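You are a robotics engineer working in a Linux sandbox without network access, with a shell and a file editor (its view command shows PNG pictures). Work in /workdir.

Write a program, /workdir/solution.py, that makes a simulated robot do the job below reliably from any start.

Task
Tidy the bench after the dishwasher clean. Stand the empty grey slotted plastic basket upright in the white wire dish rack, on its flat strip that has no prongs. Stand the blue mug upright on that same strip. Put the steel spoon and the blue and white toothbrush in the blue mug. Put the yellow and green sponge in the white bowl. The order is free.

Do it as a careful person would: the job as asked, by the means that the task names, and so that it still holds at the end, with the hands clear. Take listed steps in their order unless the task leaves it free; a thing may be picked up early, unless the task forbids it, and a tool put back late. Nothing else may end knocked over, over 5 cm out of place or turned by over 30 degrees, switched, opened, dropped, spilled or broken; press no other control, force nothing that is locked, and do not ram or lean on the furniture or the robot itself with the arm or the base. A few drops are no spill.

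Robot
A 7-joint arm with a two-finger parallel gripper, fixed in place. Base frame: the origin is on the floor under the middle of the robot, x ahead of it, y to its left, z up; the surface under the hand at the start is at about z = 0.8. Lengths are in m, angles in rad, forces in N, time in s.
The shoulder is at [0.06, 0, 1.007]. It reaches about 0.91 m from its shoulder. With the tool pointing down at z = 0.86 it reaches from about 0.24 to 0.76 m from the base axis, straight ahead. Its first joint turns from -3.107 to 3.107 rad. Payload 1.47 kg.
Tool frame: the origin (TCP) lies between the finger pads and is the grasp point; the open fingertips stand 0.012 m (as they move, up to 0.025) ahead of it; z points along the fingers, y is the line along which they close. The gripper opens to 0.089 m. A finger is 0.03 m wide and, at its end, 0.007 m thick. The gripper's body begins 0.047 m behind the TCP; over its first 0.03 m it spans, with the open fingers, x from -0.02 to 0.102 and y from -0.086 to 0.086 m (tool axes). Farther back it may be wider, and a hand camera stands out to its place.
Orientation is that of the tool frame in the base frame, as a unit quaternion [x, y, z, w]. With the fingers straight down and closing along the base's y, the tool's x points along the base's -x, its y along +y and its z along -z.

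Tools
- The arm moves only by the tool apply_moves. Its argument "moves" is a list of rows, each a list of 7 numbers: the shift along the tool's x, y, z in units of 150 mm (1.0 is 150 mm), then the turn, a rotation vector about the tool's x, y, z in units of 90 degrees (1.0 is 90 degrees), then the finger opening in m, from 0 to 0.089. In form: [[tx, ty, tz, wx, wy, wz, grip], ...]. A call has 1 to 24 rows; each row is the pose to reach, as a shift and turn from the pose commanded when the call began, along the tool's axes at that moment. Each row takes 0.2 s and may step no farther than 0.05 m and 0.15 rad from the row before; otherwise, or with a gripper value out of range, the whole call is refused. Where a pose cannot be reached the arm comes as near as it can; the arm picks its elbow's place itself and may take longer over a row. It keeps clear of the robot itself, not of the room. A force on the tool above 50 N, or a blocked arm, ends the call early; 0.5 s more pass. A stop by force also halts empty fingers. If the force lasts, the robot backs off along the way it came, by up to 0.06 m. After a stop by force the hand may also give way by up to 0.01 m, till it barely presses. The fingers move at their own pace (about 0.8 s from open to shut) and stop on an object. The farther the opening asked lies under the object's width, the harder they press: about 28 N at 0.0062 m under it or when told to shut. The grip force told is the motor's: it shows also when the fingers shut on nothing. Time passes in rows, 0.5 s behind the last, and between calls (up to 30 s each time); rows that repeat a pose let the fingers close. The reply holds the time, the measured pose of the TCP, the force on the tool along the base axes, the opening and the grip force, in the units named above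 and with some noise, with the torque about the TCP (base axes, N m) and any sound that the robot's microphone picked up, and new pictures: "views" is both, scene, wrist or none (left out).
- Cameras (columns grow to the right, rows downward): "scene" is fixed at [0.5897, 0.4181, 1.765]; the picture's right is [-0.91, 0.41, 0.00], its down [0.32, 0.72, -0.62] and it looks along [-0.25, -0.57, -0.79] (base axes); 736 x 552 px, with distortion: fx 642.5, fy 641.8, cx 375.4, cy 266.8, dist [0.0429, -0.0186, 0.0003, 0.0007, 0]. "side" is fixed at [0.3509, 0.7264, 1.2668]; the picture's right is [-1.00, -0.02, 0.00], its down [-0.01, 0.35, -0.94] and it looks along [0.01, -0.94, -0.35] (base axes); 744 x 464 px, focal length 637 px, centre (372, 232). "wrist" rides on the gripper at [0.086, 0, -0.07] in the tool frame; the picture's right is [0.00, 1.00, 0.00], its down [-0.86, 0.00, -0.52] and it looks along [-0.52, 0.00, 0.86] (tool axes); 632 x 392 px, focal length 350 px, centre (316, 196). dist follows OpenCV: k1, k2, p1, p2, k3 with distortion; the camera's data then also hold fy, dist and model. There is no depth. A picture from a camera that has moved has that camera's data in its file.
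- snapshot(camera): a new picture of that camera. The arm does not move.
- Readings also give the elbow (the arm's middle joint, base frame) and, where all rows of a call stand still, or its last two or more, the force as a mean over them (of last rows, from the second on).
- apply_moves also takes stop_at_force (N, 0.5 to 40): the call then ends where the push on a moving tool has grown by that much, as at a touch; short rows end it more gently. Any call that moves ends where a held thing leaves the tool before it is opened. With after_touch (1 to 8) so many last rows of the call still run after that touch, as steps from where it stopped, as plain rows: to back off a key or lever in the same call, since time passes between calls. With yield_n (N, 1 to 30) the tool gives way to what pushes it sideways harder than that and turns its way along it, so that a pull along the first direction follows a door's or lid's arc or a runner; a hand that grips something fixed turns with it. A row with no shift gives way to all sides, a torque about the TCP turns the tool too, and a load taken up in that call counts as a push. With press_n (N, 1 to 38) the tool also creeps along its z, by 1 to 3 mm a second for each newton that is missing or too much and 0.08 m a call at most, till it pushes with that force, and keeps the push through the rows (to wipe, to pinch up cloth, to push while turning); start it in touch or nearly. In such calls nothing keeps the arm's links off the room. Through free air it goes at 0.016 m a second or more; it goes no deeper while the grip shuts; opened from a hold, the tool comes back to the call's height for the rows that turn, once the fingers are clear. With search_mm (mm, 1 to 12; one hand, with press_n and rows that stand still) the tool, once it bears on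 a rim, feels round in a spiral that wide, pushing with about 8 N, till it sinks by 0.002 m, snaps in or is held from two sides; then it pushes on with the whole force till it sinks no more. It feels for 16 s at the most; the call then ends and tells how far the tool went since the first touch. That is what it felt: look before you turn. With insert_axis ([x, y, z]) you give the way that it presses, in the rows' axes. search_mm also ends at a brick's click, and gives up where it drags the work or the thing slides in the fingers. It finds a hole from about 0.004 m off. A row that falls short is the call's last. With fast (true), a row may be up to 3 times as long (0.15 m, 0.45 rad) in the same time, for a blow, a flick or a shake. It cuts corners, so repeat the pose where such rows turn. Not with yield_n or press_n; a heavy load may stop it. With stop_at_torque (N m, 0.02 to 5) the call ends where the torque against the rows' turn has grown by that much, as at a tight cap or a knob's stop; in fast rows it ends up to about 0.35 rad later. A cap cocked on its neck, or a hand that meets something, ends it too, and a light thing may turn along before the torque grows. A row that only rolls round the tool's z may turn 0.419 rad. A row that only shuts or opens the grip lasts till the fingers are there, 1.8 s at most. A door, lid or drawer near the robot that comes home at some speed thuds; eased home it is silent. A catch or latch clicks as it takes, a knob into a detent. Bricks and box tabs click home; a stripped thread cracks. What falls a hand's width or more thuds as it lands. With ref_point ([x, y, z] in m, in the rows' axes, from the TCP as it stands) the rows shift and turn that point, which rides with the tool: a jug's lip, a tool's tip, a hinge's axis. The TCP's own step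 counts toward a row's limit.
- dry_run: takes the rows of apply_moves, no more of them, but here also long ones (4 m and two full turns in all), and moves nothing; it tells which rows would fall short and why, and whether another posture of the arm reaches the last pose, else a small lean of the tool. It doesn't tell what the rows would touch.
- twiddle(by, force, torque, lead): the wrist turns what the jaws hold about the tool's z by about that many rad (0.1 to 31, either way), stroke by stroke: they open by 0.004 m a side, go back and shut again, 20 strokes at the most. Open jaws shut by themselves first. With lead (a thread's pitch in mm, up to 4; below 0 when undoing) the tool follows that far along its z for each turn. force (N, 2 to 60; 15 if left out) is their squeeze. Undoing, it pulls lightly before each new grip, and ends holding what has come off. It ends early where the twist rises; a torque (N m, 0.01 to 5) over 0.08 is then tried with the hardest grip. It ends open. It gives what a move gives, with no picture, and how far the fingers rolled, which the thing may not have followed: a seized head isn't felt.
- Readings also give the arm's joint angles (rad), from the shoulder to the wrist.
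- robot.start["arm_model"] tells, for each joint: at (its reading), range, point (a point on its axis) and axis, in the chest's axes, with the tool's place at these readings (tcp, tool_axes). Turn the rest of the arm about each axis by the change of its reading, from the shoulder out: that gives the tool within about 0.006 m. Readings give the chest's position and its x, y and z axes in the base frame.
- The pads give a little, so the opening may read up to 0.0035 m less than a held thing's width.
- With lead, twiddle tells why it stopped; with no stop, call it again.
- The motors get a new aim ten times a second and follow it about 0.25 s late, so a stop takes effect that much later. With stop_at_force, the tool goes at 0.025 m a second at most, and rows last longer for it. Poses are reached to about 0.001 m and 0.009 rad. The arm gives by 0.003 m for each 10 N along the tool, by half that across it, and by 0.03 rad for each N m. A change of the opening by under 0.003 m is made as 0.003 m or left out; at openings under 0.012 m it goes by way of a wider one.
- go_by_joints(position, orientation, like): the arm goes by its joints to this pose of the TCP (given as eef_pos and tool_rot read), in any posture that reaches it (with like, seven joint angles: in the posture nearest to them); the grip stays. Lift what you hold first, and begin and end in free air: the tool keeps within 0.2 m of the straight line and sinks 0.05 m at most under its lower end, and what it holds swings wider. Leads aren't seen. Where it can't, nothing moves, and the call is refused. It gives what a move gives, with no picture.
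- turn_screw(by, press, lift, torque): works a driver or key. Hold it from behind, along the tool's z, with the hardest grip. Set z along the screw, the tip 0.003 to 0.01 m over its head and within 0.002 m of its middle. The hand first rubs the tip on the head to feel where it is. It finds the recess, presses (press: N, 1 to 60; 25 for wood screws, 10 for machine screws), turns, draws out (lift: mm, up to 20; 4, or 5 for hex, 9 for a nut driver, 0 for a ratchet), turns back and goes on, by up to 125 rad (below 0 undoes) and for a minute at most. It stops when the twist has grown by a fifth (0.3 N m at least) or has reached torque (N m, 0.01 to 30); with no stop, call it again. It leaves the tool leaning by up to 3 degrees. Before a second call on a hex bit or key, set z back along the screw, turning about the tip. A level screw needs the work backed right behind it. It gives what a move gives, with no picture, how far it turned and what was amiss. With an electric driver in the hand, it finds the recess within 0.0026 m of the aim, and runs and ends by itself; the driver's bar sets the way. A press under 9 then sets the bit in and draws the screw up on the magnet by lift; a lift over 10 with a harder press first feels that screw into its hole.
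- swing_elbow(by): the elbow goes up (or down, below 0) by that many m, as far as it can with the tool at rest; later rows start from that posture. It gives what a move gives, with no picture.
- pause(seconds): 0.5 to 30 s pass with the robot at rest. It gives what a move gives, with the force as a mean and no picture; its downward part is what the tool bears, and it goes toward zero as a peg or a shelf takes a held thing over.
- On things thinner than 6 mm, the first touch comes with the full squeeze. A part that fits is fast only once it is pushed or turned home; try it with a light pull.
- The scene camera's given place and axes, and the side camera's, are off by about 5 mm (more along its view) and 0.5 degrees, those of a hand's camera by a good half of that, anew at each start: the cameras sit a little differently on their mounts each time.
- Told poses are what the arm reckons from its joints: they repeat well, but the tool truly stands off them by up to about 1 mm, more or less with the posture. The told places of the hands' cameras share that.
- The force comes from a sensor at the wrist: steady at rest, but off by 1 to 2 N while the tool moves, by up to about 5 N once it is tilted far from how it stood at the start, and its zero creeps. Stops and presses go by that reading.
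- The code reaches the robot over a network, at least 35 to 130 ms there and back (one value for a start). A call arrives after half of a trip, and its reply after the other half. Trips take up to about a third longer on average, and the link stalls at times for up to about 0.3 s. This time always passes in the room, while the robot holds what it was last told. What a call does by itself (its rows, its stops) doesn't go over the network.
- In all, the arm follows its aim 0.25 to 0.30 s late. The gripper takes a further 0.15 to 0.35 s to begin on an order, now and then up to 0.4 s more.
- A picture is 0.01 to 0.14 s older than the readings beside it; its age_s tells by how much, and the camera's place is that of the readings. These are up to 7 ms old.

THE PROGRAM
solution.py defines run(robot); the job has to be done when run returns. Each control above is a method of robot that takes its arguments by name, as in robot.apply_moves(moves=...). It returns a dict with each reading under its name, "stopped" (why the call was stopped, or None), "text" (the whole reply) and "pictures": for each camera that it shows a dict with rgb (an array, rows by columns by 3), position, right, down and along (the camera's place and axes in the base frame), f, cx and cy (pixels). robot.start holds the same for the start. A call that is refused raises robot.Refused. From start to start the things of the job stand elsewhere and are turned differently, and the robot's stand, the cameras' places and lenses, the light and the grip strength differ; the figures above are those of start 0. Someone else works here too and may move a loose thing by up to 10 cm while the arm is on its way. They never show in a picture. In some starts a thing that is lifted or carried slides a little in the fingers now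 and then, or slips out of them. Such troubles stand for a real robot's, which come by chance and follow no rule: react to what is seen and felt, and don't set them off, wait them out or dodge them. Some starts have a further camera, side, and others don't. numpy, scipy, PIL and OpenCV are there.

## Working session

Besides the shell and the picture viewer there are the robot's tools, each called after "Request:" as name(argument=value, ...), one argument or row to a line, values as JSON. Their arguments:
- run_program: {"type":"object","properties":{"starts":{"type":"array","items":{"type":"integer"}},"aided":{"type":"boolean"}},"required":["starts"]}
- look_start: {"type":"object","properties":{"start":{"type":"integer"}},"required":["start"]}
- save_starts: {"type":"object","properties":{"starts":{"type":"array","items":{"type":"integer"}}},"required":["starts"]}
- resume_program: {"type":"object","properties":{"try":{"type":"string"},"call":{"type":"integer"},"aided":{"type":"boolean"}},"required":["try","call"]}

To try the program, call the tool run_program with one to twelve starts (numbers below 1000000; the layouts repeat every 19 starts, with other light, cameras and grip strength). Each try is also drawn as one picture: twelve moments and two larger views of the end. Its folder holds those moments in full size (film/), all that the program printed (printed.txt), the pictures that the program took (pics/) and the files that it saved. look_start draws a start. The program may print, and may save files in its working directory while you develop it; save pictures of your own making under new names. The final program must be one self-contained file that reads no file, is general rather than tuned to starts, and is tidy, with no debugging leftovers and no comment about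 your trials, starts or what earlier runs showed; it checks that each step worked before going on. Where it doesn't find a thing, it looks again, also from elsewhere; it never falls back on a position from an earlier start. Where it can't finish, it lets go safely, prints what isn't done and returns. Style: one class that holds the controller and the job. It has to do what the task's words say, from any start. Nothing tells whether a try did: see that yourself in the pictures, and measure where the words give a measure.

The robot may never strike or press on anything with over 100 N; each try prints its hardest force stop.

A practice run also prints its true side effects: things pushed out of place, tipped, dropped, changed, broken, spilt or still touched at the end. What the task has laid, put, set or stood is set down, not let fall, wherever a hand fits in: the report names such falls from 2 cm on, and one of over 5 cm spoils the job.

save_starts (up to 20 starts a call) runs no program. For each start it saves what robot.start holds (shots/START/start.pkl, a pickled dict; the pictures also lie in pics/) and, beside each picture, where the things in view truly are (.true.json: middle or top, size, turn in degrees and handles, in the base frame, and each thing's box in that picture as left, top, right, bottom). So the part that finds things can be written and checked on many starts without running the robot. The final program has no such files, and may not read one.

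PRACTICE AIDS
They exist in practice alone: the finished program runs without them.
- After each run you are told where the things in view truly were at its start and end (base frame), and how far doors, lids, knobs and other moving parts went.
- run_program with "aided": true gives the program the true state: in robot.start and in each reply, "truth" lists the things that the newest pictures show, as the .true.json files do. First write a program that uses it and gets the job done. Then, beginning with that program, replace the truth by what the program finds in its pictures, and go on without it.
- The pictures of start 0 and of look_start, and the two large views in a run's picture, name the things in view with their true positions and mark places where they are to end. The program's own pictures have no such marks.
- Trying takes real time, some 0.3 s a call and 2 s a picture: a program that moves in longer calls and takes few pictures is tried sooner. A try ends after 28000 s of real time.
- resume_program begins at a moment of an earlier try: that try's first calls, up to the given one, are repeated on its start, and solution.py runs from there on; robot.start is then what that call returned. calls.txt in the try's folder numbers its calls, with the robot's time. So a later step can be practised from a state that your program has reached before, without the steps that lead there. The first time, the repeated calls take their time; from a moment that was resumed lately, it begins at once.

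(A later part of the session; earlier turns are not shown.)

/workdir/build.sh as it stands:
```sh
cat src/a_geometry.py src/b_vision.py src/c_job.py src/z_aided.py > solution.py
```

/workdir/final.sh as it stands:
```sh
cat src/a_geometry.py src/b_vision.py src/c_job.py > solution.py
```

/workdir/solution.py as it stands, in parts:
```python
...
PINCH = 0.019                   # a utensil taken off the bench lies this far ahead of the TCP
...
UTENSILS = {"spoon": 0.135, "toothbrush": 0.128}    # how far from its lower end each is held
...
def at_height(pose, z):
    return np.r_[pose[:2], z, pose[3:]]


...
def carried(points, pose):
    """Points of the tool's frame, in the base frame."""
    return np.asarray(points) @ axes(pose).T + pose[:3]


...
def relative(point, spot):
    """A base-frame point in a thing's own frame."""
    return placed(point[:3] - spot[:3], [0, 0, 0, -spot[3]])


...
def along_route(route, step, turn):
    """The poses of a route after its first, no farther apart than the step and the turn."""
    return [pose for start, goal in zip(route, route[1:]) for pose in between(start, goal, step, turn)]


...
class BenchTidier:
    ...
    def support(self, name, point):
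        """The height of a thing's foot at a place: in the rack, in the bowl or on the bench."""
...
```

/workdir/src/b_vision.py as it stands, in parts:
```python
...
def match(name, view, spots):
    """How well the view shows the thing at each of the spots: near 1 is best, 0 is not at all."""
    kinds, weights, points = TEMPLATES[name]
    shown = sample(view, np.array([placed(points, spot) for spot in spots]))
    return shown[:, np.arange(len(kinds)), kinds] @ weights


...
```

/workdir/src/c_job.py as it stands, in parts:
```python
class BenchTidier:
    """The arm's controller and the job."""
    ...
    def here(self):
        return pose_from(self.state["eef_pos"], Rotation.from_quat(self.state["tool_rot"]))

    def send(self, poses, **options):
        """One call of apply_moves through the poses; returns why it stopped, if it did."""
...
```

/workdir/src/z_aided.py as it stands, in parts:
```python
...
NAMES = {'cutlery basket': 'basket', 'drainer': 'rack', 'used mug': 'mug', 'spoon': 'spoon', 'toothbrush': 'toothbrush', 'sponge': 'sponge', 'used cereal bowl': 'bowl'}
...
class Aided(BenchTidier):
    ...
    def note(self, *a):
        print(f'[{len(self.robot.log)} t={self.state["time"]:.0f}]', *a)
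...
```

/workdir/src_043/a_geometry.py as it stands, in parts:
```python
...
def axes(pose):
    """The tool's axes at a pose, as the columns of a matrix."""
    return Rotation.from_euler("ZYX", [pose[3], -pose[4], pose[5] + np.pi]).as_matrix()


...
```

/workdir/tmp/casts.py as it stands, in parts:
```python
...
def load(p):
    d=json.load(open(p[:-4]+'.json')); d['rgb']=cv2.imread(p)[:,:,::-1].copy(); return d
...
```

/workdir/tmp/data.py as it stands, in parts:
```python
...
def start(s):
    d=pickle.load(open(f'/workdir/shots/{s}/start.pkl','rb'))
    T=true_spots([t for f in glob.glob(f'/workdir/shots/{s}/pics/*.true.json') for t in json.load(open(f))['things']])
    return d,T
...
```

View /workdir/tmp/s.png

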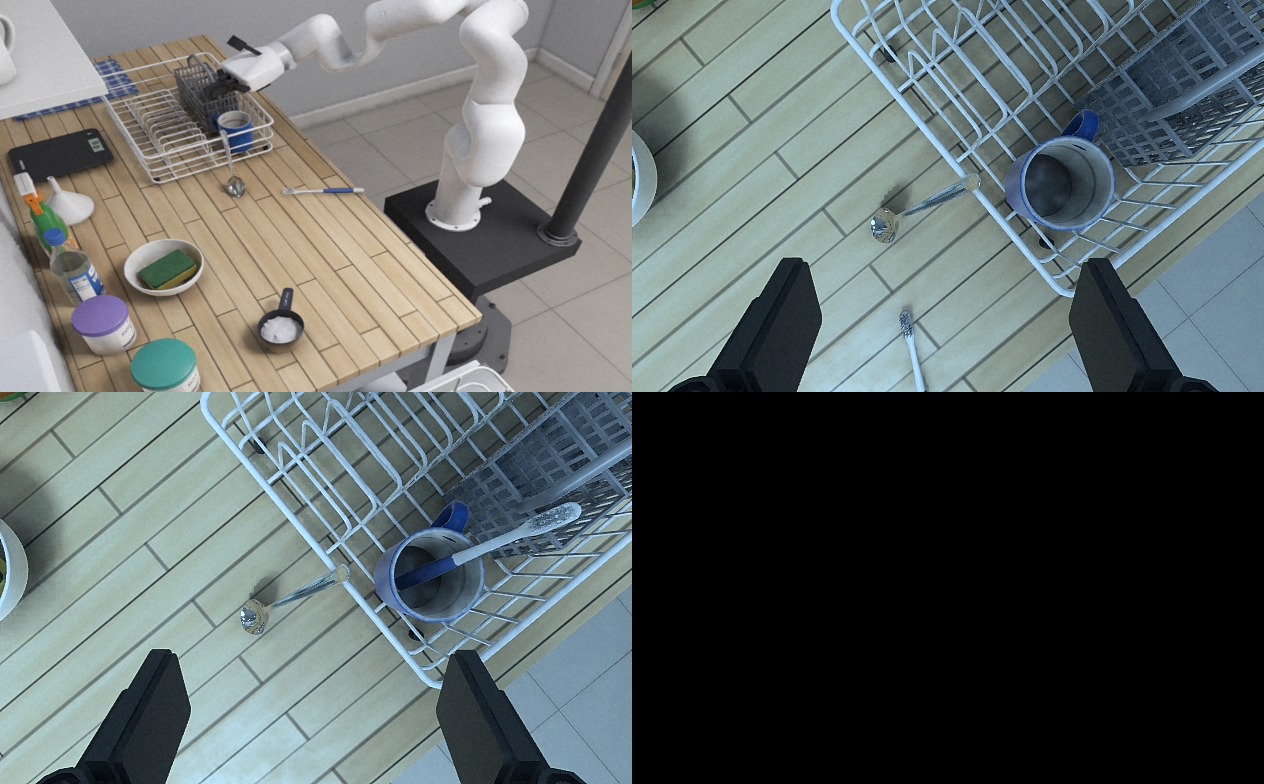

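```bash
cd /workdir && for n in basket mug sponge spoon toothbrush; do echo "$n grips $(cat runs/0{22,30,36,37,47}_*/debug.txt | grep -c "grip $n") slips $(cat runs/0{22,30,36,37,47}_*/debug.txt | grep -c "TROUBLE the $n slipped")"; done; python3 - <<'E'
import glob,re,pickle,numpy as np
for d in sorted(glob.glob('runs/0[234]*')):
    if d[5:8] not in ('022','030','036','037','041','042','047'): continue
    L=open(d+'/debug.txt').read().splitlines()
    if not any('slipped' in l and 'basket' not in l for l in L): continue
    st,log=pickle.load(open(d+'/log.pkl','rb')); out=[]
    for l in L:
        m=re.match(r'\[(\d+) t',l)
        if not m: continue
        i=int(m.group(1))
        if ' grip ' in l: g=i
        if 'slipped' in l and 'basket' not in l:
            R=[r for n,k,r in log[g-1:i] if n=='apply_moves']
            P=np.array([r['eef_pos'] for r in R])
            out.append(f"{l.split()[4]} dt={R[-1]['time']-R[0]['time']:.1f} z={P[-1,2]:.2f} w={[round(r['gripper_width']*1000,1) for r in R]}")
    print(d[5:],'; '.join(out))
E
```

```text
basket grips 59 slips 8
mug grips 50 slips 0
sponge grips 52 slips 1
spoon grips 70 slips 18
toothbrush grips 61 slips 10
022_start37 spoon dt=7.8 z=1.10 w=[10.9, 2.6, 0.0]; toothbrush dt=2.1 z=0.91 w=[9.9, 0.0]
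022_start58 spoon dt=6.2 z=1.04 w=[10.9, 9.1, 0.0]
022_start67 toothbrush dt=2.3 z=0.86 w=[9.7, 0.0]
022_start73 spoon dt=1.6 z=0.87 w=[10.9, 0.0]; spoon dt=2.6 z=0.90 w=[10.9, 0.0]; spoon dt=1.8 z=0.89 w=[10.9, 0.0]
030_start77 toothbrush dt=1.9 z=0.91 w=[9.9, 0.0]
030_start81 toothbrush dt=1.6 z=0.86 w=[9.5, 0.0]
030_start85 spoon dt=2.1 z=0.89 w=[11.1, 0.0]
036_start1049 toothbrush dt=1.6 z=0.86 w=[10.1, 0.0]
036_start1051 spoon dt=6.7 z=1.07 w=[10.8, 10.8, 0.0]
036_start1060 sponge dt=5.4 z=0.95 w=[43.2, 41.3]
036_start1068 spoon dt=2.1 z=0.89 w=[10.9, 0.0]; toothbrush dt=3.3 z=0.90 w=[9.9, 0.0]
036_start92 spoon dt=6.9 z=1.07 w=[10.9, 10.9, 0.0]; toothbrush dt=1.8 z=0.91 w=[9.9, 0.0]
037_start100 spoon dt=1.4 z=0.86 w=[10.7, 0.0]; spoon dt=8.1 z=1.10 w=[10.7, 3.0, 0.0]; toothbrush dt=1.6 z=0.85 w=[10.4, 0.0]
037_start101 toothbrush dt=2.2 z=0.88 w=[10.1, 0.0]
037_start104 spoon dt=2.4 z=0.91 w=[10.9, 0.0]; spoon dt=1.4 z=0.88 w=[10.9, 0.0]
037_start107 spoon dt=1.4 z=0.87 w=[10.8, 0.0]
037_start108 spoon dt=7.3 z=1.09 w=[10.8, 10.8, 0.0]
037_start99 toothbrush dt=2.2 z=0.86 w=[9.7, 0.0]
042_start9 spoon dt=2.3 z=0.90 w=[10.5, 0.0]; spoon dt=6.8 z=1.09 w=[10.7, 10.7, 0.0]
047_start114 spoon dt=5.0 z=1.03 w=[10.9, 0.0]; spoon dt=2.1 z=0.92 w=[11.2, 0.0]; spoon dt=7.4 z=1.10 w=[10.9, 2.7, 0.0]
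```

```bash
cd /workdir && cat > tmp/mkreplay.py <<'E'
import sys,pickle,numpy as np
from scipy.spatial.transform import Rotation
d,nth=sys.argv[1],int(sys.argv[2])
st,log=pickle.load(open(d+'/log.pkl','rb'))
import re
g=[int(re.match(r'\[(\d+)',l).group(1)) for l in open(d+'/debug.txt') if 'grip spoon' in l][nth]
ns={}; exec(open('src/a_geometry.py').read(),ns)
P=[]; last=log[g-1][2]
for n,k,r in log[g:g+2]:
    if n!='apply_moves': break
    R=Rotation.from_quat(last['tool_rot'])
    for m in k['moves']:
        P.append(ns['pose_from'](np.array(last['eef_pos'])+R.apply(np.array(m[:3])*.15),R*Rotation.from_rotvec(np.array(m[3:6])*np.pi/2)).round(5).tolist())
    last=r
src=''.join(open('src/'+f).read() for f in('a_geometry.py','b_vision.py','c_job.py'))
open('solution.py','w').write(src+f'''
P={P}
def run(robot):
    t=BenchTidier.__new__(BenchTidier); t.robot,t.state,t.opening,t.holding,t.trail=robot,robot.start,0,None,[]
    t0=t.state['time']
    for i in range(0,len(P),3):
        t.send([np.array(p) for p in P[i:i+3]],views='wrist')
        h=t.here(); s=[x for x in t.state['truth'] if x['name']=='spoon']
        loc=lambda p:(((np.array(p)-h[:3])@axes(h))*1000).round().astype(int).tolist()
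        print(i,round(t.state['time']-t0,1),'pitch',round(np.degrees(h[4])),'w',t.state['gripper_width'],s and (loc(s[0]['centre']),loc(s[0]['handles'][0]),s[0]['tilt']))
        if t.state['gripper_width']<.001: break
''')
print(g,len(P))
E
python3 tmp/mkreplay.py runs/047_start114 2; grep -n "" runs/047_start114/calls.txt | sed -n 176,181p
```

```text
178 34
176:176 326.4 s apply_moves
177:177 328.4 s apply_moves
178:178 330.3 s apply_moves
179:179 335.9 s apply_moves
180:180 337.7 s apply_moves
181:181 339.2 s pause
```

Request:
resume_program(
  try="047_start114",
  call=178,
  aided=true,
)

```text
start 114: the program ran to its end; ended at 334 s after 1 calls; force stops 0; side effects: none; picture: runs/048_start114/film.png
truly, at the start (base frame, m): cutlery basket middle [0.529, -0.202, 0.891], turned -95.0 degrees; drainer top [0.407, -0.57, 0.824], turned -90.0 degrees; used mug middle [0.349, 0.114, 0.847], turned -55.0 degrees; spoon middle [0.369, -0.266, 0.809], turned -4.0 degrees; toothbrush middle [0.309, -0.174, 0.808], turned -27.0 degrees; sponge middle [0.558, -0.043, 0.816]; used cereal bowl middle [0.718, -0.065, 0.834], turned 175.0 degrees; measuring cup middle [0.574, 0.157, 0.828], turned -125.0 degrees
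truly, at the end (base frame, m): cutlery basket middle [0.409, -0.611, 0.915], turned 180.0 degrees; drainer top [0.407, -0.57, 0.824], turned -90.0 degrees; used mug middle [0.416, -0.442, 0.872], turned -65.0 degrees; spoon middle [0.533, -0.223, 0.809], turned 111.0 degrees; toothbrush middle [0.309, -0.174, 0.808], turned -27.0 degrees; sponge middle [0.714, -0.062, 0.841]; used cereal bowl middle [0.718, -0.065, 0.834], turned 175.0 degrees; measuring cup middle [0.574, 0.157, 0.828], turned -125.0 degrees; left bench drawer middle [0.44, -0.068, 0.674], slid to 0.0 (shut 0.0, open 0.42); baking soda lid middle [0.8, 0.18, 0.895], turned -90.0 degrees; baking soda tub middle [0.8, 0.18, 0.849], turned -90.0 degrees; dishwasher salt tub middle [0.86, 0.03, 0.852], turned -90.0 degrees; dishwasher salt lid middle [0.86, 0.03, 0.902], turned -90.0 degrees; vinegar bottle middle [0.87, -0.1, 0.916], turned -90.0 degrees; lid middle [0.87, -0.1, 1.027], turned -90.0 degrees; spray bottle middle [0.88, -0.24, 0.935], turned -90.0 degrees
truly, parts that move: kitchen scale tare button slides from 0 (shut) to 2 (open) mm: -0 at the start, -0 to -0 on the way, -0 at the end; spray bottle trigger turns from 0 (shut) to 20 (open) degrees: -0 at the start, -0 to -0 on the way, -0 at the end; left bench drawer slides from 0 (shut) to 420 (open) mm: 0 at the start, 0 to 0 on the way, 0 at the end; right bench drawer slides from 0 (shut) to 420 (open) mm: 0 at the start, 0 to 0 on the way, 0 at the end
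0 1.2 pitch 13 w 0.0 ([-219, 172, 12], [-229, 196, 10], 17)
```

```bash
cd /workdir && sh final.sh
```

```text
(no output)
```

```bash
cd /workdir && cat > src/y_spoon.py <<'E'

class Aided(Aided):
    """Practice only: lets the utensil go on purpose just short of the rack, until it stands propped."""
    drops = 0
    stage = True
    def move(self, *goals, step=0.03):
        if self.holding in UTENSILS and len(goals) > 3 and self.stage:
            name = self.holding
            rng = np.random.default_rng(int(self.robot.start['pictures']['scene']['rgb'].sum()) + self.drops)
            self.drops += 1
            mug = self.known['mug']
            poses = along_route([self.here(), *goals, at_height(np.r_[mug[:3], goals[-1][3:]], goals[-1][2])], 0.02, 0.12)
            gap = rng.uniform(0.02, 0.09)
            out = lambda p: (np.abs(relative(carried([0, 0, PINCH], p), self.known['rack'])[:2]) - [0.207, 0.157]).max()
            k = next(i for i, p in enumerate(poses) if p[4] > 1.3 and out(p) < gap)
            for a in range(0, k - 3, 24): self.send(poses[a:min(a + 24, k - 3)])
            self.holding = None; self.opening = 0.02
            self.send(poses[max(k - 3, 0):k + 1]); self.state = self.robot.pause(seconds=1)
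            self.robot.snapshot(camera='scene')
            t = [t for t in self.robot.log[-1][2]['truth'] if NAMES.get(t['name']) == name]
            self.note('DROPPED', name, round(gap, 3), t and (t[0]['centre'], t[0].get('tilt'), relative(np.array(t[0]['centre']), self.known['rack']).round(3)))
            if not t or t[0]['centre'][2] > .815 or self.drops >= 7: self.stage = False
            pose = self.here(); self.known[name] = np.r_[pose[:2], self.support(name, pose), self.known[name][3]]
            raise RuntimeError(f'the {name} slipped from the fingers')
        super().move(*goals, step=step)
    seen = ()
    def ensure(self, name, check, step):
        if name in ('sponge', 'toothbrush') or name in self.seen: return None
        self.seen += (name,)
        r = super().ensure(name, check, step)
        if name == 'spoon' and r and 'nowhere' not in r: r = super().ensure(name, check, step)
        return r
E
sh build.sh && cat src/y_spoon.py >> solution.py && python3 -c "import solution"
```

```text
(no output)
```

Request:
run_program(
  starts=[2,5,15,12,17],
  aided=true,
)

```text
start 2: the program ran to its end; ended at 668 s after 365 calls; force stops 0; side effects: none; picture: runs/049_start2/film.png
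truly, at the start (base frame, m): cutlery basket middle [0.623, 0.337, 0.891], turned -50.0 degrees; drainer top [0.797, -0.009, 0.824], turned -45.0 degrees; used mug middle [0.281, 0.442, 0.847], turned -5.0 degrees; spoon middle [0.555, 0.179, 0.809], turned 41.0 degrees; toothbrush middle [0.451, 0.204, 0.808], turned 71.0 degrees; sponge middle [0.578, 0.451, 0.816]; used cereal bowl middle [0.763, 0.467, 0.834], turned -45.0 degrees
truly, at the end (base frame, m): cutlery basket middle [0.829, -0.044, 0.915], turned -135.0 degrees; used mug middle [0.717, 0.078, 0.872], turned -29.0 degrees; spoon middle [0.634, 0.172, 0.879], turned 140.0 degrees; toothbrush middle [0.419, 0.209, 0.808], turned 105.0 degrees; sponge middle [0.578, 0.451, 0.816]; used cereal bowl middle [0.763, 0.467, 0.834], turned -45.0 degrees
truly, parts that move: spray bottle trigger turns from 0 (shut) to 20 (open) degrees: -0 at the start, -0 to -0 on the way, -0 at the end; left bench drawer slides from 0 (shut) to 420 (open) mm: 0 at the start, 0 to 0 on the way, 0 at the end; kitchen scale tare button slides from 0 (shut) to 2 (open) mm: -0 at the start, -0 to -0 on the way, -0 at the end; right bench drawer slides from 0 (shut) to 420 (open) mm: 0 at the start, 0 to 0 on the way, 0 at the end

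start 5: the program ran to its end; ended at 467 s after 248 calls; force stops 0; side effects: none; picture: runs/049_start5/film.png
truly, at the start (base frame, m): cutlery basket middle [0.529, -0.252, 0.891], turned -95.0 degrees; drainer top [0.407, -0.62, 0.824], turned -90.0 degrees; used mug middle [0.385, 0.092, 0.847], turned -156.0 degrees; spoon middle [0.369, -0.316, 0.809], turned -4.0 degrees; toothbrush middle [0.324, -0.225, 0.808], turned 19.0 degrees; sponge middle [0.533, -0.118, 0.816]; used cereal bowl middle [0.72, -0.26, 0.834], turned -90.0 degrees
truly, at the end (base frame, m): cutlery basket middle [0.407, -0.665, 0.915], turned -180.0 degrees; drainer top [0.407, -0.621, 0.824], turned -90.0 degrees; used mug middle [0.413, -0.501, 0.871], turned -71.0 degrees; spoon middle [0.437, -0.49, 0.909], turned 175.0 degrees; toothbrush middle [0.324, -0.225, 0.808], turned 19.0 degrees; sponge middle [0.533, -0.118, 0.816]; used cereal bowl middle [0.72, -0.26, 0.834], turned -90.0 degrees; measuring cup middle [0.574, 0.107, 0.828], turned -125.0 degrees
truly, parts that move: kitchen scale tare button slides from 0 (shut) to 2 (open) mm: -0 at the start, -0 to -0 on the way, -0 at the end; spray bottle trigger turns from 0 (shut) to 20 (open) degrees: -0 at the start, -0 to -0 on the way, -0 at the end; left bench drawer slides from 0 (shut) to 420 (open) mm: 0 at the start, 0 to 0 on the way, 0 at the end; right bench drawer slides from 0 (shut) to 420 (open) mm: 0 at the start, 0 to 0 on the way, 0 at the end

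start 15: the program ran to its end; ended at 370 s after 194 calls; force stops 0; side effects: none; picture: runs/049_start15/film.png
truly, at the start (base frame, m): cutlery basket middle [0.579, 0.148, 0.891], turned -95.0 degrees; drainer top [0.47, -0.228, 0.824], turned -86.0 degrees; used mug middle [0.435, 0.449, 0.847], turned 96.0 degrees; spoon middle [0.419, 0.084, 0.809], turned -4.0 degrees; toothbrush middle [0.29, 0.211, 0.808], turned -86.0 degrees; sponge middle [0.556, 0.332, 0.816]; used cereal bowl middle [0.77, 0.14, 0.834], turned -90.0 degrees; dish rack middle [0.553, -0.222, 0.863], turned -86.0 degrees
truly, at the end (base frame, m): cutlery basket middle [0.464, -0.172, 0.915], turned -176.0 degrees; used mug middle [0.487, -0.329, 0.871], turned 58.0 degrees; spoon middle [0.503, -0.337, 0.906], turned -166.0 degrees; toothbrush middle [0.29, 0.211, 0.808], turned -86.0 degrees; sponge middle [0.556, 0.332, 0.816]; used cereal bowl middle [0.77, 0.14, 0.834], turned -90.0 degrees; dish rack middle [0.553, -0.222, 0.863], turned -86.0 degrees
truly, parts that move: kitchen scale tare button slides from 0 (shut) to 2 (open) mm: -0 at the start, -0 to -0 on the way, -0 at the end; spray bottle trigger turns from 0 (shut) to 20 (open) degrees: -0 at the start, -0 to -0 on the way, -0 at the end; left bench drawer slides from 0 (shut) to 420 (open) mm: 0 at the start, 0 to 0 on the way, 0 at the end; right bench drawer slides from 0 (shut) to 420 (open) mm: 0 at the start, 0 to 0 on the way, 0 at the end

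start 12: the program ran to its end; ended at 308 s after 175 calls; force stops 0; side effects: none; picture: runs/049_start12/film.png
truly, at the start (base frame, m): cutlery basket middle [0.542, -0.259, 0.9], turned -89.0 degrees; drainer top [0.407, -0.62, 0.824], turned -90.0 degrees; used mug middle [0.419, -0.084, 0.847], turned 22.0 degrees; spoon middle [0.37, -0.318, 0.809], turned 0.0 degrees; toothbrush middle [0.369, -0.231, 0.809], turned 1.0 degrees; sponge middle [0.662, -0.063, 0.816]; used cereal bowl middle [0.72, -0.26, 0.834], turned -90.0 degrees; measuring cup middle [0.574, 0.107, 0.828], turned -125.0 degrees; baking soda lid middle [0.8, 0.13, 0.895], turned -90.0 degrees
truly, at the end (base frame, m): cutlery basket middle [0.407, -0.678, 0.915], turned 180.0 degrees; drainer top [0.407, -0.62, 0.824], turned -90.0 degrees; used mug middle [0.418, -0.486, 0.871], turned -55.0 degrees; spoon middle [0.463, -0.39, 0.888], turned 95.0 degrees; toothbrush middle [0.36, -0.196, 0.808], turned 37.0 degrees; sponge middle [0.662, -0.063, 0.816]; used cereal bowl middle [0.72, -0.26, 0.834], turned -90.0 degrees; measuring cup middle [0.574, 0.107, 0.828], turned -125.0 degrees
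truly, parts that move: kitchen scale tare button slides from 0 (shut) to 2 (open) mm: -0 at the start, -0 to -0 on the way, -0 at the end

start 17: the program ran to its end; ended at 627 s after 370 calls; force stops 0; side effects: used bowl was pushed out of place; picture: runs/049_start17/film.png
truly, at the start (base frame, m): cutlery basket middle [0.529, -0.152, 0.891], turned -95.0 degrees; drainer top [0.407, -0.52, 0.824], turned -90.0 degrees; used mug middle [0.296, -0.049, 0.847], turned -98.0 degrees; spoon middle [0.369, -0.216, 0.809], turned -4.0 degrees; toothbrush middle [0.296, -0.154, 0.808], turned -9.0 degrees; sponge middle [0.628, 0.037, 0.816]; used cereal bowl middle [0.72, -0.16, 0.834], turned -90.0 degrees
truly, at the end (base frame, m): cutlery basket middle [0.404, -0.564, 0.915], turned 179.0 degrees; drainer top [0.407, -0.521, 0.824], turned -90.0 degrees; used mug middle [0.415, -0.396, 0.872], turned -64.0 degrees; spoon middle [0.709, -0.009, 0.809], turned 172.0 degrees; toothbrush middle [0.296, -0.154, 0.808], turned -9.0 degrees; sponge middle [0.629, 0.054, 0.816]; used cereal bowl middle [0.778, 0.023, 0.834], turned -66.0 degrees; lid middle [0.87, -0.05, 1.027], turned -90.0 degrees; mug middle [0.83, -0.1, 1.427], turned -140.0 degrees; measuring cup middle [0.574, 0.207, 0.828], turned -125.0 degrees
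truly, parts that move: kitchen scale tare button slides from 0 (shut) to 2 (open) mm: -0 at the start, -0 to -0 on the way, -0 at the end; spray bottle trigger turns from 0 (shut) to 20 (open) degrees: -0 at the start, -0 to -0 on the way, -0 at the end; left bench drawer slides from 0 (shut) to 420 (open) mm: 0 at the start, 0 to 0 on the way, 0 at the end; right bench drawer slides from 0 (shut) to 420 (open) mm: 0 at the start, 0 to 0 on the way, 0 at the end
```

```bash
cd /workdir && sh final.sh && for d in runs/049_*; do echo $d; grep -E 'DROPPED|TROUBLE|Not done' $d/debug.txt | grep -v 'spoon slipped' | cut -c1-130; done
```

```text
runs/049_start12
[79 t=162] DROPPED spoon 0.075 ([0.569, -0.36, 0.809], 17, array([-0.255,  0.079,  0.009]))
[127 t=241] DROPPED spoon 0.037 ([0.463, -0.39, 0.888], 76, array([-0.225, -0.027,  0.088]))
runs/049_start15
[85 t=184] DROPPED spoon 0.05 ([0.621, 0.2, 0.809], 17, array([-0.413,  0.1  ,  0.009]))
[112 t=226] DROPPED spoon 0.024 ([0.625, 0.089, 0.84], 25, array([-0.302,  0.096,  0.04 ]))
[139 t=268] TROUBLE the fingers missed the spoon | None [0.664 0.106 0.825 0.366 0.005 0.003]
runs/049_start17
[195 t=359] DROPPED spoon 0.034 ([0.581, -0.266, 0.809], 4, array([-0.257,  0.092,  0.009]))
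[218 t=390] TROUBLE the hand met something on its way to the spoon | stopped in row 4: the force on the tool changed by as much as
[265 t=470] DROPPED spoon 0.044 ([0.593, -0.243, 0.809], 17, array([-0.28 ,  0.104,  0.009]))
[303 t=526] TROUBLE the spoon is hemmed in | None [ 0.625 -0.114  1.1   -0.194  0.54  -0.005]
runs/049_start2
[78 t=169] DROPPED spoon 0.074 ([0.722, 0.286, 0.809], 0, array([-0.264,  0.074,  0.009]))
[97 t=198] TROUBLE the hand met something on its way to the spoon | stopped in row 9: the force on the tool changed by as much as 
[144 t=286] DROPPED spoon 0.085 ([0.716, 0.251, 0.809], 0, array([-0.244,  0.045,  0.009]))
[179 t=349] TROUBLE the spoon is hemmed in | None [ 0.508  0.231  1.1    0.472  0.545 -0.002]
[220 t=423] DROPPED spoon 0.041 ([0.692, 0.232, 0.809], 14, array([-0.247,  0.015,  0.009]))
[270 t=509] DROPPED spoon 0.029 ([0.717, 0.261, 0.809], 17, array([-0.25 ,  0.053,  0.009]))
[317 t=592] DROPPED spoon 0.058 ([0.634, 0.172, 0.879], 59, array([-0.246, -0.069,  0.079]))
runs/049_start5
[80 t=177] DROPPED spoon 0.063 ([0.542, -0.354, 0.809], 17, array([-0.27 ,  0.054,  0.009]))
[127 t=260] DROPPED spoon 0.034 ([0.581, -0.366, 0.809], 17, array([-0.258,  0.093,  0.009]))
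[147 t=288] TROUBLE the hand met something on its way to the spoon | stopped in row 4: the force on the tool changed by as much as
[167 t=322] TROUBLE the fingers missed the spoon | stopped in row 3: the held thing left the tool; the commanded pose is now the m
[189 t=362] DROPPED spoon 0.079 ([0.584, -0.305, 0.842], 27, array([-0.319,  0.096,  0.042]))
```

```bash
cd /workdir && python3 - <<'E'
import pickle,numpy as np
st,log=pickle.load(open('runs/049_start17/log.pkl','rb')); prev=None
for i,(n,k,r) in enumerate(log):
    for t in r.get('truth') or []:
        if t['name']=='used cereal bowl':
            c=np.array(t['centre'])
            if prev is None or np.linalg.norm(c-prev)>.004: print(i+1,n,c)
            prev=c
E
sed -n '/^\[195 /,$p' runs/049_start17/debug.txt | grep -v "0\.[37] 0\.[0-9][0-9] " | cut -c1-150 | head -70; head -3 runs/049_start17/debug.txt
```

```text
1 go_by_joints [ 0.72  -0.16   0.834]
289 apply_moves [ 0.734 -0.125  0.834]
290 apply_moves [ 0.749 -0.076  0.834]
324 apply_moves [0.776 0.018 0.834]
325 apply_moves [0.778 0.023 0.834]
[195 t=359] DROPPED spoon 0.034 ([0.581, -0.266, 0.809], 4, array([-0.257,  0.092,  0.009]))
[195 t=359] TROUBLE the spoon slipped from the fingers | None [ 0.461 -0.273  1.095 -1.443  1.399 -0.024]
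[203 t=372] match mug 0.13 1.11 [ 0.405 -0.383  0.824  5.203] err 4mm 2deg z=1.10
[206 t=374] match mug 0.13 1.11 [ 0.406 -0.383  0.824  5.189] err 4mm 1deg z=1.10
[209 t=377] match spoon 0.13 0.98 [ 0.577 -0.269  0.8    3.056] err 5mm 0deg z=1.10
[212 t=381] match spoon 0.13 0.98 [ 0.579 -0.269  0.8    3.061] err 4mm 0deg z=1.10
[215 t=385] match spoon 0.13 0.78 [ 0.573 -0.272  0.8    3.061] err 10mm 0deg z=0.95
[216 t=389] feel None False [ 0.    -0.001 -0.001] [0.3, 0.0, 0.2] 0.0321
[217 t=389] match spoon 0.13 0.72 [ 0.575 -0.27   0.8    3.023] err 7mm -2deg z=0.88
[218 t=390] feel None True [0.001 0.009 0.035] [0.4, 0.5, 0.1] 0.0321
[218 t=390] TROUBLE the hand met something on its way to the spoon | stopped in row 4: the force on the tool changed by as much as was asked; the comm
[225 t=400] match mug 0.13 1.10 [ 0.406 -0.383  0.824  5.21 ] err 4mm 3deg z=1.10
[228 t=403] match spoon 0.13 0.98 [ 0.578 -0.269  0.8    3.065] err 5mm 1deg z=1.10
[231 t=410] match spoon 0.13 0.98 [ 0.581 -0.265  0.8    3.061] err 1mm 0deg z=0.95
[232 t=414] feel None False [-0.     0.001 -0.001] [0.1, 0.0, -0.1] 0.0324
[233 t=414] match spoon 0.13 0.98 [ 0.581 -0.263  0.8    3.028] err 3mm -2deg z=0.88
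[234 t=417] feel None False [0.001 0.002 0.001] [0.6, 3.2, 1.2] 0.0321
[235 t=418] feel None True [0.    0.001 0.013] [-0.1, 2.8, -0.2] 0.0321
[237 t=421] feel None True [ 0.    -0.001  0.013] [0.1, -0.2, 1.2] 0.018
[238 t=423] grip spoon 0.0072 27.5
[241 t=429] TROUBLE the spoon slipped from the fingers | None [ 0.523 -0.199  0.846  3.061 -0.003  0.212]
[250 t=444] match mug 0.13 1.10 [ 0.406 -0.383  0.824  5.224] err 4mm 3deg z=1.10
[253 t=447] match spoon 0.13 0.98 [ 0.543 -0.196  0.8    2.981] err 4mm -1deg z=1.10
[256 t=452] match spoon 0.13 0.96 [ 0.543 -0.196  0.8    2.995] err 4mm -0deg z=0.94
[257 t=456] feel None False [-0. -0.  0.] [0.4, 0.1, 0.1] 0.0321
[258 t=456] match spoon 0.13 0.90 [ 0.541 -0.196  0.8    3.   ] err 6mm -0deg z=0.88
[259 t=458] feel None False [-0.     0.001 -0.001] [0.1, 0.2, 0.2] 0.0321
[260 t=460] feel None True [ 0.    -0.     0.007] [-0.1, 0.1, 0.5] 0.0321
[261 t=462] grip spoon 0.0108 27.9
[265 t=470] DROPPED spoon 0.044 ([0.593, -0.243, 0.809], 17, array([-0.28 ,  0.104,  0.009]))
[265 t=470] TROUBLE the spoon slipped from the fingers | None [ 0.452 -0.278  1.084  0.264  1.396 -0.013]
[273 t=482] match mug 0.13 1.12 [ 0.405 -0.383  0.824  5.203] err 4mm 2deg z=1.10
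[276 t=485] match spoon 0.13 0.92 [ 0.591 -0.247  0.8    2.986] err 5mm -4deg z=1.10
[279 t=489] match spoon 0.13 0.97 [ 0.59  -0.247  0.8    2.995] err 5mm -3deg z=1.10
[282 t=493] match spoon 0.13 0.79 [ 0.588 -0.247  0.8    3.009] err 7mm -3deg z=0.94
[283 t=497] feel None False [ 0.     0.001 -0.001] [0.5, 0.1, -0.1] 0.0315
[284 t=497] match spoon 0.13 0.74 [ 0.59  -0.247  0.8    2.995] err 5mm -3deg z=0.88
[285 t=500] feel None False [0.    0.001 0.001] [0.3, 0.3, 0.8] 0.0315
[286 t=501] feel None True [0.    0.001 0.012] [0.4, -0.1, 0.4] 0.0315
[287 t=503] grip spoon 0.0063 27.0
[290 t=512] feel spoon False [ 0.001  0.001 -0.   ] [-0.4, -1.0, -1.7] 0.0033
[291 t=513] feel spoon False [ 0. -0.  0.] [0.1, -0.4, -1.2] 0.0033
[292 t=515] feel spoon True [-0.001 -0.     0.003] [0.2, -0.4, 0.7] 0.0027
[292 t=515] release spoon [ 0.642 -0.094  0.836 -0.133  0.365 -0.006]
[298 t=524] match spoon 0.13 0.65 [ 0.657 -0.114  0.8    3.056] err 5mm 0deg z=1.10
[303 t=526] match spoon 0.13 0.67 [ 0.656 -0.113  0.8    3.047] err 5mm -0deg z=1.10
[303 t=526] TROUBLE the spoon is hemmed in | None [ 0.625 -0.114  1.1   -0.194  0.54  -0.005]
[311 t=536] match mug 0.13 1.10 [ 0.406 -0.383  0.824  5.224] err 4mm 3deg z=1.10
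[314 t=540] match spoon 0.13 0.68 [ 0.657 -0.113  0.8    3.051] err 5mm -0deg z=1.10
[317 t=544] match spoon 0.13 0.68 [ 0.66  -0.113  0.8    2.981] err 3mm -4deg z=0.94
[318 t=548] feel None False [-0. -0.  0.] [0.2, -0.3, -0.2] 0.0321
[319 t=548] match spoon 0.13 0.63 [ 0.658 -0.114  0.8    2.981] err 4mm -4deg z=0.88
[320 t=551] feel None False [ 0. -0. -0.] [0.2, 0.0, -0.4] 0.0321
[321 t=553] feel None True [-0.     0.     0.007] [-0.1, -0.2, 0.2] 0.0321
[322 t=555] grip spoon 0.0069 28.0
[325 t=562] feel spoon False [ 0.001 -0.001 -0.   ] [0.1, -1.1, -2.0] 0.0069
[326 t=563] feel spoon False [-0.001  0.    -0.   ] [0.0, -0.8, -2.1] 0.0069
[327 t=564] feel spoon False [ 0.001 -0.     0.003] [0.1, 0.1, 2.1] 0.0069
[327 t=564] release spoon [ 0.69  -0.006  0.83  -0.159  0.371  0.003]
[333 t=573] match spoon 0.13 0.48 [ 0.678 -0.007  0.8    6.065] err 31mm 176deg z=1.10
[0 t=0] match rack 0.7 1.19 [ 0.495 -0.53   0.812  4.71 ] err 11mm -0deg z=1.21
[0 t=0] match bowl 0.7 0.60 [ 0.724 -0.168  0.8   -0.089] err 9mm -0deg z=1.21
[0 t=0] match basket 0.7 0.70 [ 0.532 -0.154  0.8    3.047] err 3mm -0deg z=1.21
```

View /workdir/runs/049_start17/film.png

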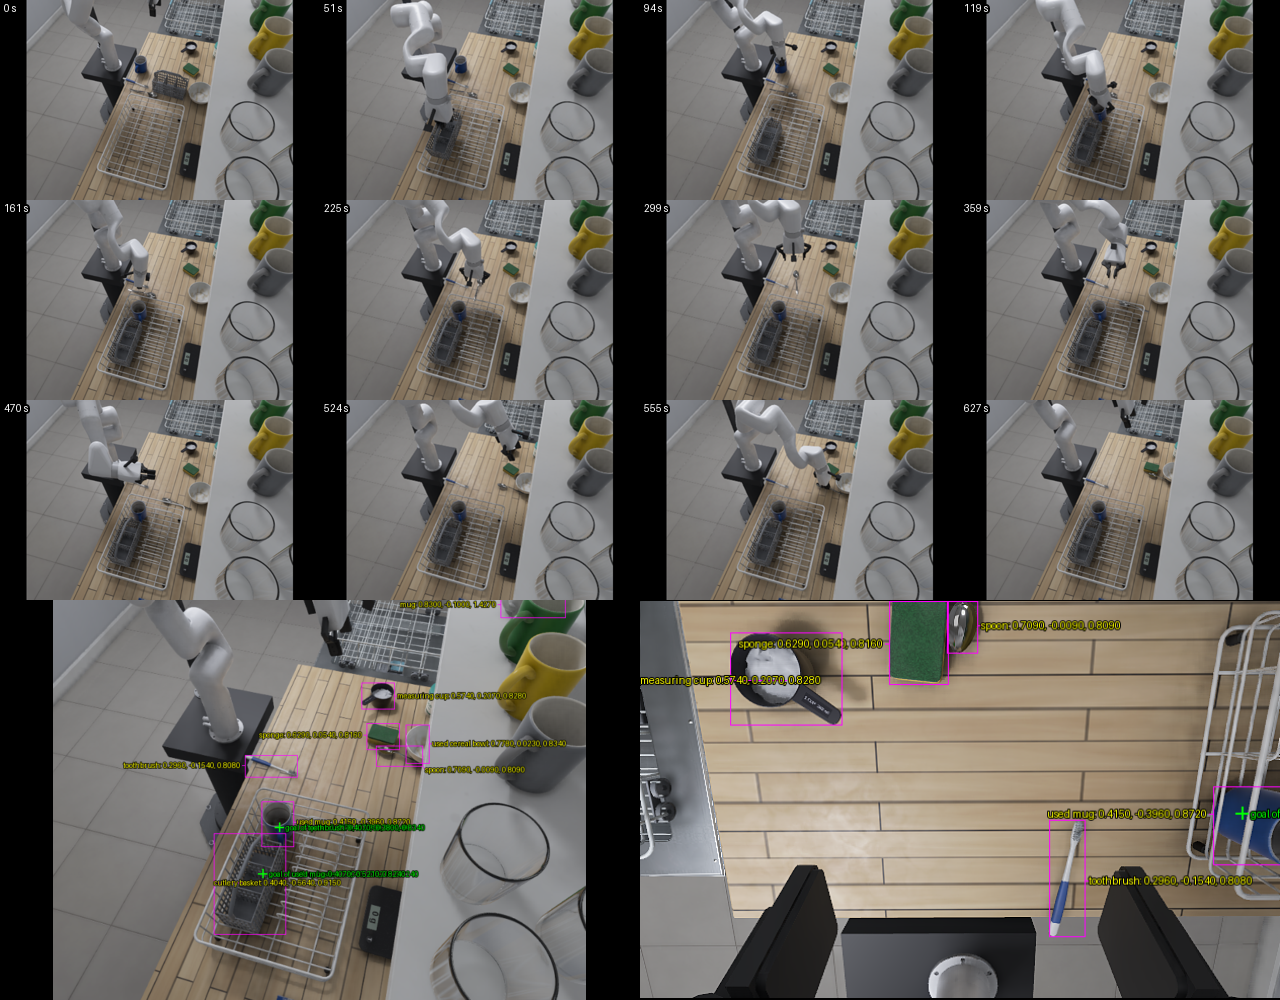

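```bash
cd /workdir && sed -n '1,/^\[195 /p' runs/049_start17/debug.txt | grep -vE "0\.[37] 0\.[0-9][0-9] |match (rack|basket|mug|fallen)" | sed -n '12,$p' | cut -c1-140 | head -50; echo; sed -n '/^\[78 /,/^\[220 /p' runs/049_start2/debug.txt | grep -E "TROUBLE|grip|release|DROP" | cut -c1-100,170-260
```

```text
[49 t=114] feel mug True [ 0.001 -0.     0.011] [0.2, 0.6, -2.2] 0.0072
[49 t=114] release mug [ 0.438 -0.395  0.9    1.124 -0.     0.007]
[67 t=140] match spoon 0.13 0.94 [ 0.367 -0.219  0.8    6.257] err 4mm 3deg z=1.10
[71 t=149] match spoon 0.13 0.97 [ 0.374 -0.212  0.8    6.229] err 6mm 1deg z=0.94
[72 t=152] feel None False [0.    0.    0.001] [0.2, 0.1, 0.1] 0.0324
[73 t=152] match spoon 0.13 0.95 [ 0.376 -0.215  0.8    6.252] err 8mm 2deg z=0.88
[74 t=155] feel None False [-0. -0. -0.] [0.0, 0.3, 0.0] 0.0324
[75 t=157] feel None True [-0.    -0.001  0.008] [0.2, 0.1, 0.7] 0.0324
[76 t=158] grip spoon 0.0108 27.7
[78 t=161] TROUBLE the spoon slipped from the fingers | None [ 0.349 -0.208  0.861 -2.953  0.137 -0.001]
[89 t=177] match spoon 0.13 0.91 [ 0.357 -0.224  0.8    6.252] err 5mm 1deg z=1.10
[93 t=186] match spoon 0.13 0.98 [ 0.369 -0.22   0.8    6.262] err 8mm 2deg z=0.94
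[94 t=190] feel None False [ 0.    -0.001  0.001] [0.1, 0.3, 0.0] 0.0324
[95 t=190] match spoon 0.13 0.97 [ 0.37  -0.22   0.8    6.271] err 9mm 2deg z=0.88
[96 t=192] feel None False [-0.  0.  0.] [0.7, -0.1, -0.2] 0.0324
[97 t=194] feel None True [-0.     0.     0.008] [0.0, 0.0, 1.0] 0.0324
[98 t=196] grip spoon 0.0108 28.0
[100 t=202] TROUBLE the spoon slipped from the fingers | None [ 0.46  -0.125  0.952 -1.377  0.866 -0.007]
[111 t=217] match spoon 0.13 0.98 [ 0.448 -0.166  0.8    1.579] err 4mm -2deg z=1.10
[114 t=219] match spoon 0.13 0.98 [ 0.448 -0.163  0.8    1.579] err 2mm -2deg z=1.10
[117 t=225] match spoon 0.13 0.97 [ 0.448 -0.157  0.8    1.631] err 6mm 1deg z=0.95
[118 t=229] feel None False [ 0.  0. -0.] [0.4, 0.0, 0.1] 0.0321
[119 t=229] match spoon 0.13 0.95 [ 0.45  -0.157  0.8    1.626] err 5mm 1deg z=0.87
[120 t=231] feel None False [ 0.  0. -0.] [0.0, 0.4, 0.1] 0.0321
[121 t=233] feel None True [0.001 0.001 0.008] [0.4, 0.4, 0.2] 0.0321
[122 t=235] grip spoon 0.0108 28.2
[124 t=240] TROUBLE the spoon slipped from the fingers | None [ 0.475 -0.146  0.969 -1.25   1.093 -0.006]
[135 t=253] match spoon 0.13 0.97 [ 0.488 -0.226  0.8    1.883] err 2mm 1deg z=1.10
[138 t=256] match spoon 0.13 0.96 [ 0.489 -0.23   0.8    1.897] err 4mm 2deg z=1.10
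[141 t=263] match spoon 0.13 0.98 [ 0.493 -0.227  0.8    1.897] err 3mm 2deg z=0.94
[142 t=267] feel None False [-0.001  0.     0.   ] [0.3, 0.0, 0.2] 0.0315
[143 t=267] match spoon 0.13 0.98 [ 0.493 -0.229  0.8    1.907] err 4mm 2deg z=0.88
[144 t=269] feel None False [ 0. -0.  0.] [0.4, 0.4, 0.1] 0.0315
[145 t=271] feel None True [ 0.    -0.     0.007] [0.3, 0.4, 0.8] 0.0321
[146 t=273] grip spoon 0.0069 27.8
[149 t=281] feel spoon False [-0.001 -0.     0.   ] [0.2, 0.1, -0.4] 0.0069
[150 t=281] feel spoon False [ 0. -0.  0.] [0.1, 0.2, -0.3] 0.0069
[151 t=284] feel spoon True [ 0.    -0.     0.002] [-0.1, 0.1, 0.8] 0.0069
[151 t=284] release spoon [ 0.424 -0.1    0.825  1.897  0.004 -0.002]
[158 t=296] match spoon 0.13 0.97 [ 0.426 -0.118  0.8    1.874] err 3mm -2deg z=1.10
[161 t=301] match spoon 0.13 0.89 [ 0.425 -0.114  0.8    1.883] err 4mm -1deg z=0.94
[162 t=305] feel None False [ 0.     0.001 -0.   ] [0.0, 0.1, 0.0] 0.0324
[163 t=305] match spoon 0.13 0.85 [ 0.426 -0.111  0.8    1.935] err 5mm 2deg z=0.87
[164 t=307] feel None False [ 0.    -0.001 -0.   ] [0.2, 0.4, -0.2] 0.0324
[165 t=309] feel None True [-0.    -0.     0.008] [0.3, 0.2, 0.6] 0.0324
[166 t=311] grip spoon 0.0111 28.3
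[168 t=316] TROUBLE the spoon slipped from the fingers | None [ 0.485 -0.103  0.984 -1.104  1.202 -0.007]
[179 t=331] match spoon 0.13 0.98 [ 0.5   -0.162  0.8    2.042] err 4mm 0deg z=1.10
[182 t=334] match spoon 0.13 0.98 [ 0.501 -0.162  0.8    2.037] err 3mm -0deg z=1.10
[186 t=340] match spoon 0.13 0.86 [ 0.498 -0.157  0.8    2.037] err 6mm -0deg z=0.95

[78 t=169] DROPPED spoon 0.074 ([0.722, 0.286, 0.809], 0, array([-0.264,  0.074,  0.009]))
[78 t=169] TROUBLE the spoon slipped from the fingers | None [ 0.627  0.217  1.095 -0.505  1.389  0.
[97 t=198] TROUBLE the hand met something on its way to the spoon | stopped in row 9: the force on ton the row's line, as far along as the tool got [ 0.698  0.266  0.844  0.732  0.    -0.206]
[119 t=236] grip spoon 0.0064 22.5
[124 t=245] release spoon [ 0.584  0.269  0.828 -2.327  0.005  0.209]
[139 t=274] grip spoon 0.0109 22.8
[144 t=286] DROPPED spoon 0.085 ([0.716, 0.251, 0.809], 0, array([-0.244,  0.045,  0.009]))
[144 t=286] TROUBLE the spoon slipped from the fingers | None [ 0.61   0.215  1.095 -0.529  1.397  0
[167 t=325] grip spoon 0.0029 6.2
[172 t=339] release spoon [ 0.511  0.241  0.844  0.329  0.352 -0.211]
[179 t=349] TROUBLE the spoon is hemmed in | None [ 0.508  0.231  1.1    0.472  0.545 -0.002]
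[197 t=378] grip spoon 0.0067 22.2
[201 t=385] release spoon [ 0.465  0.263  0.825  2.494 -0.002 -0.001]
[215 t=413] grip spoon 0.0109 23.4
[220 t=423] DROPPED spoon 0.041 ([0.692, 0.232, 0.809], 14, array([-0.247,  0.015,  0.009]))
```

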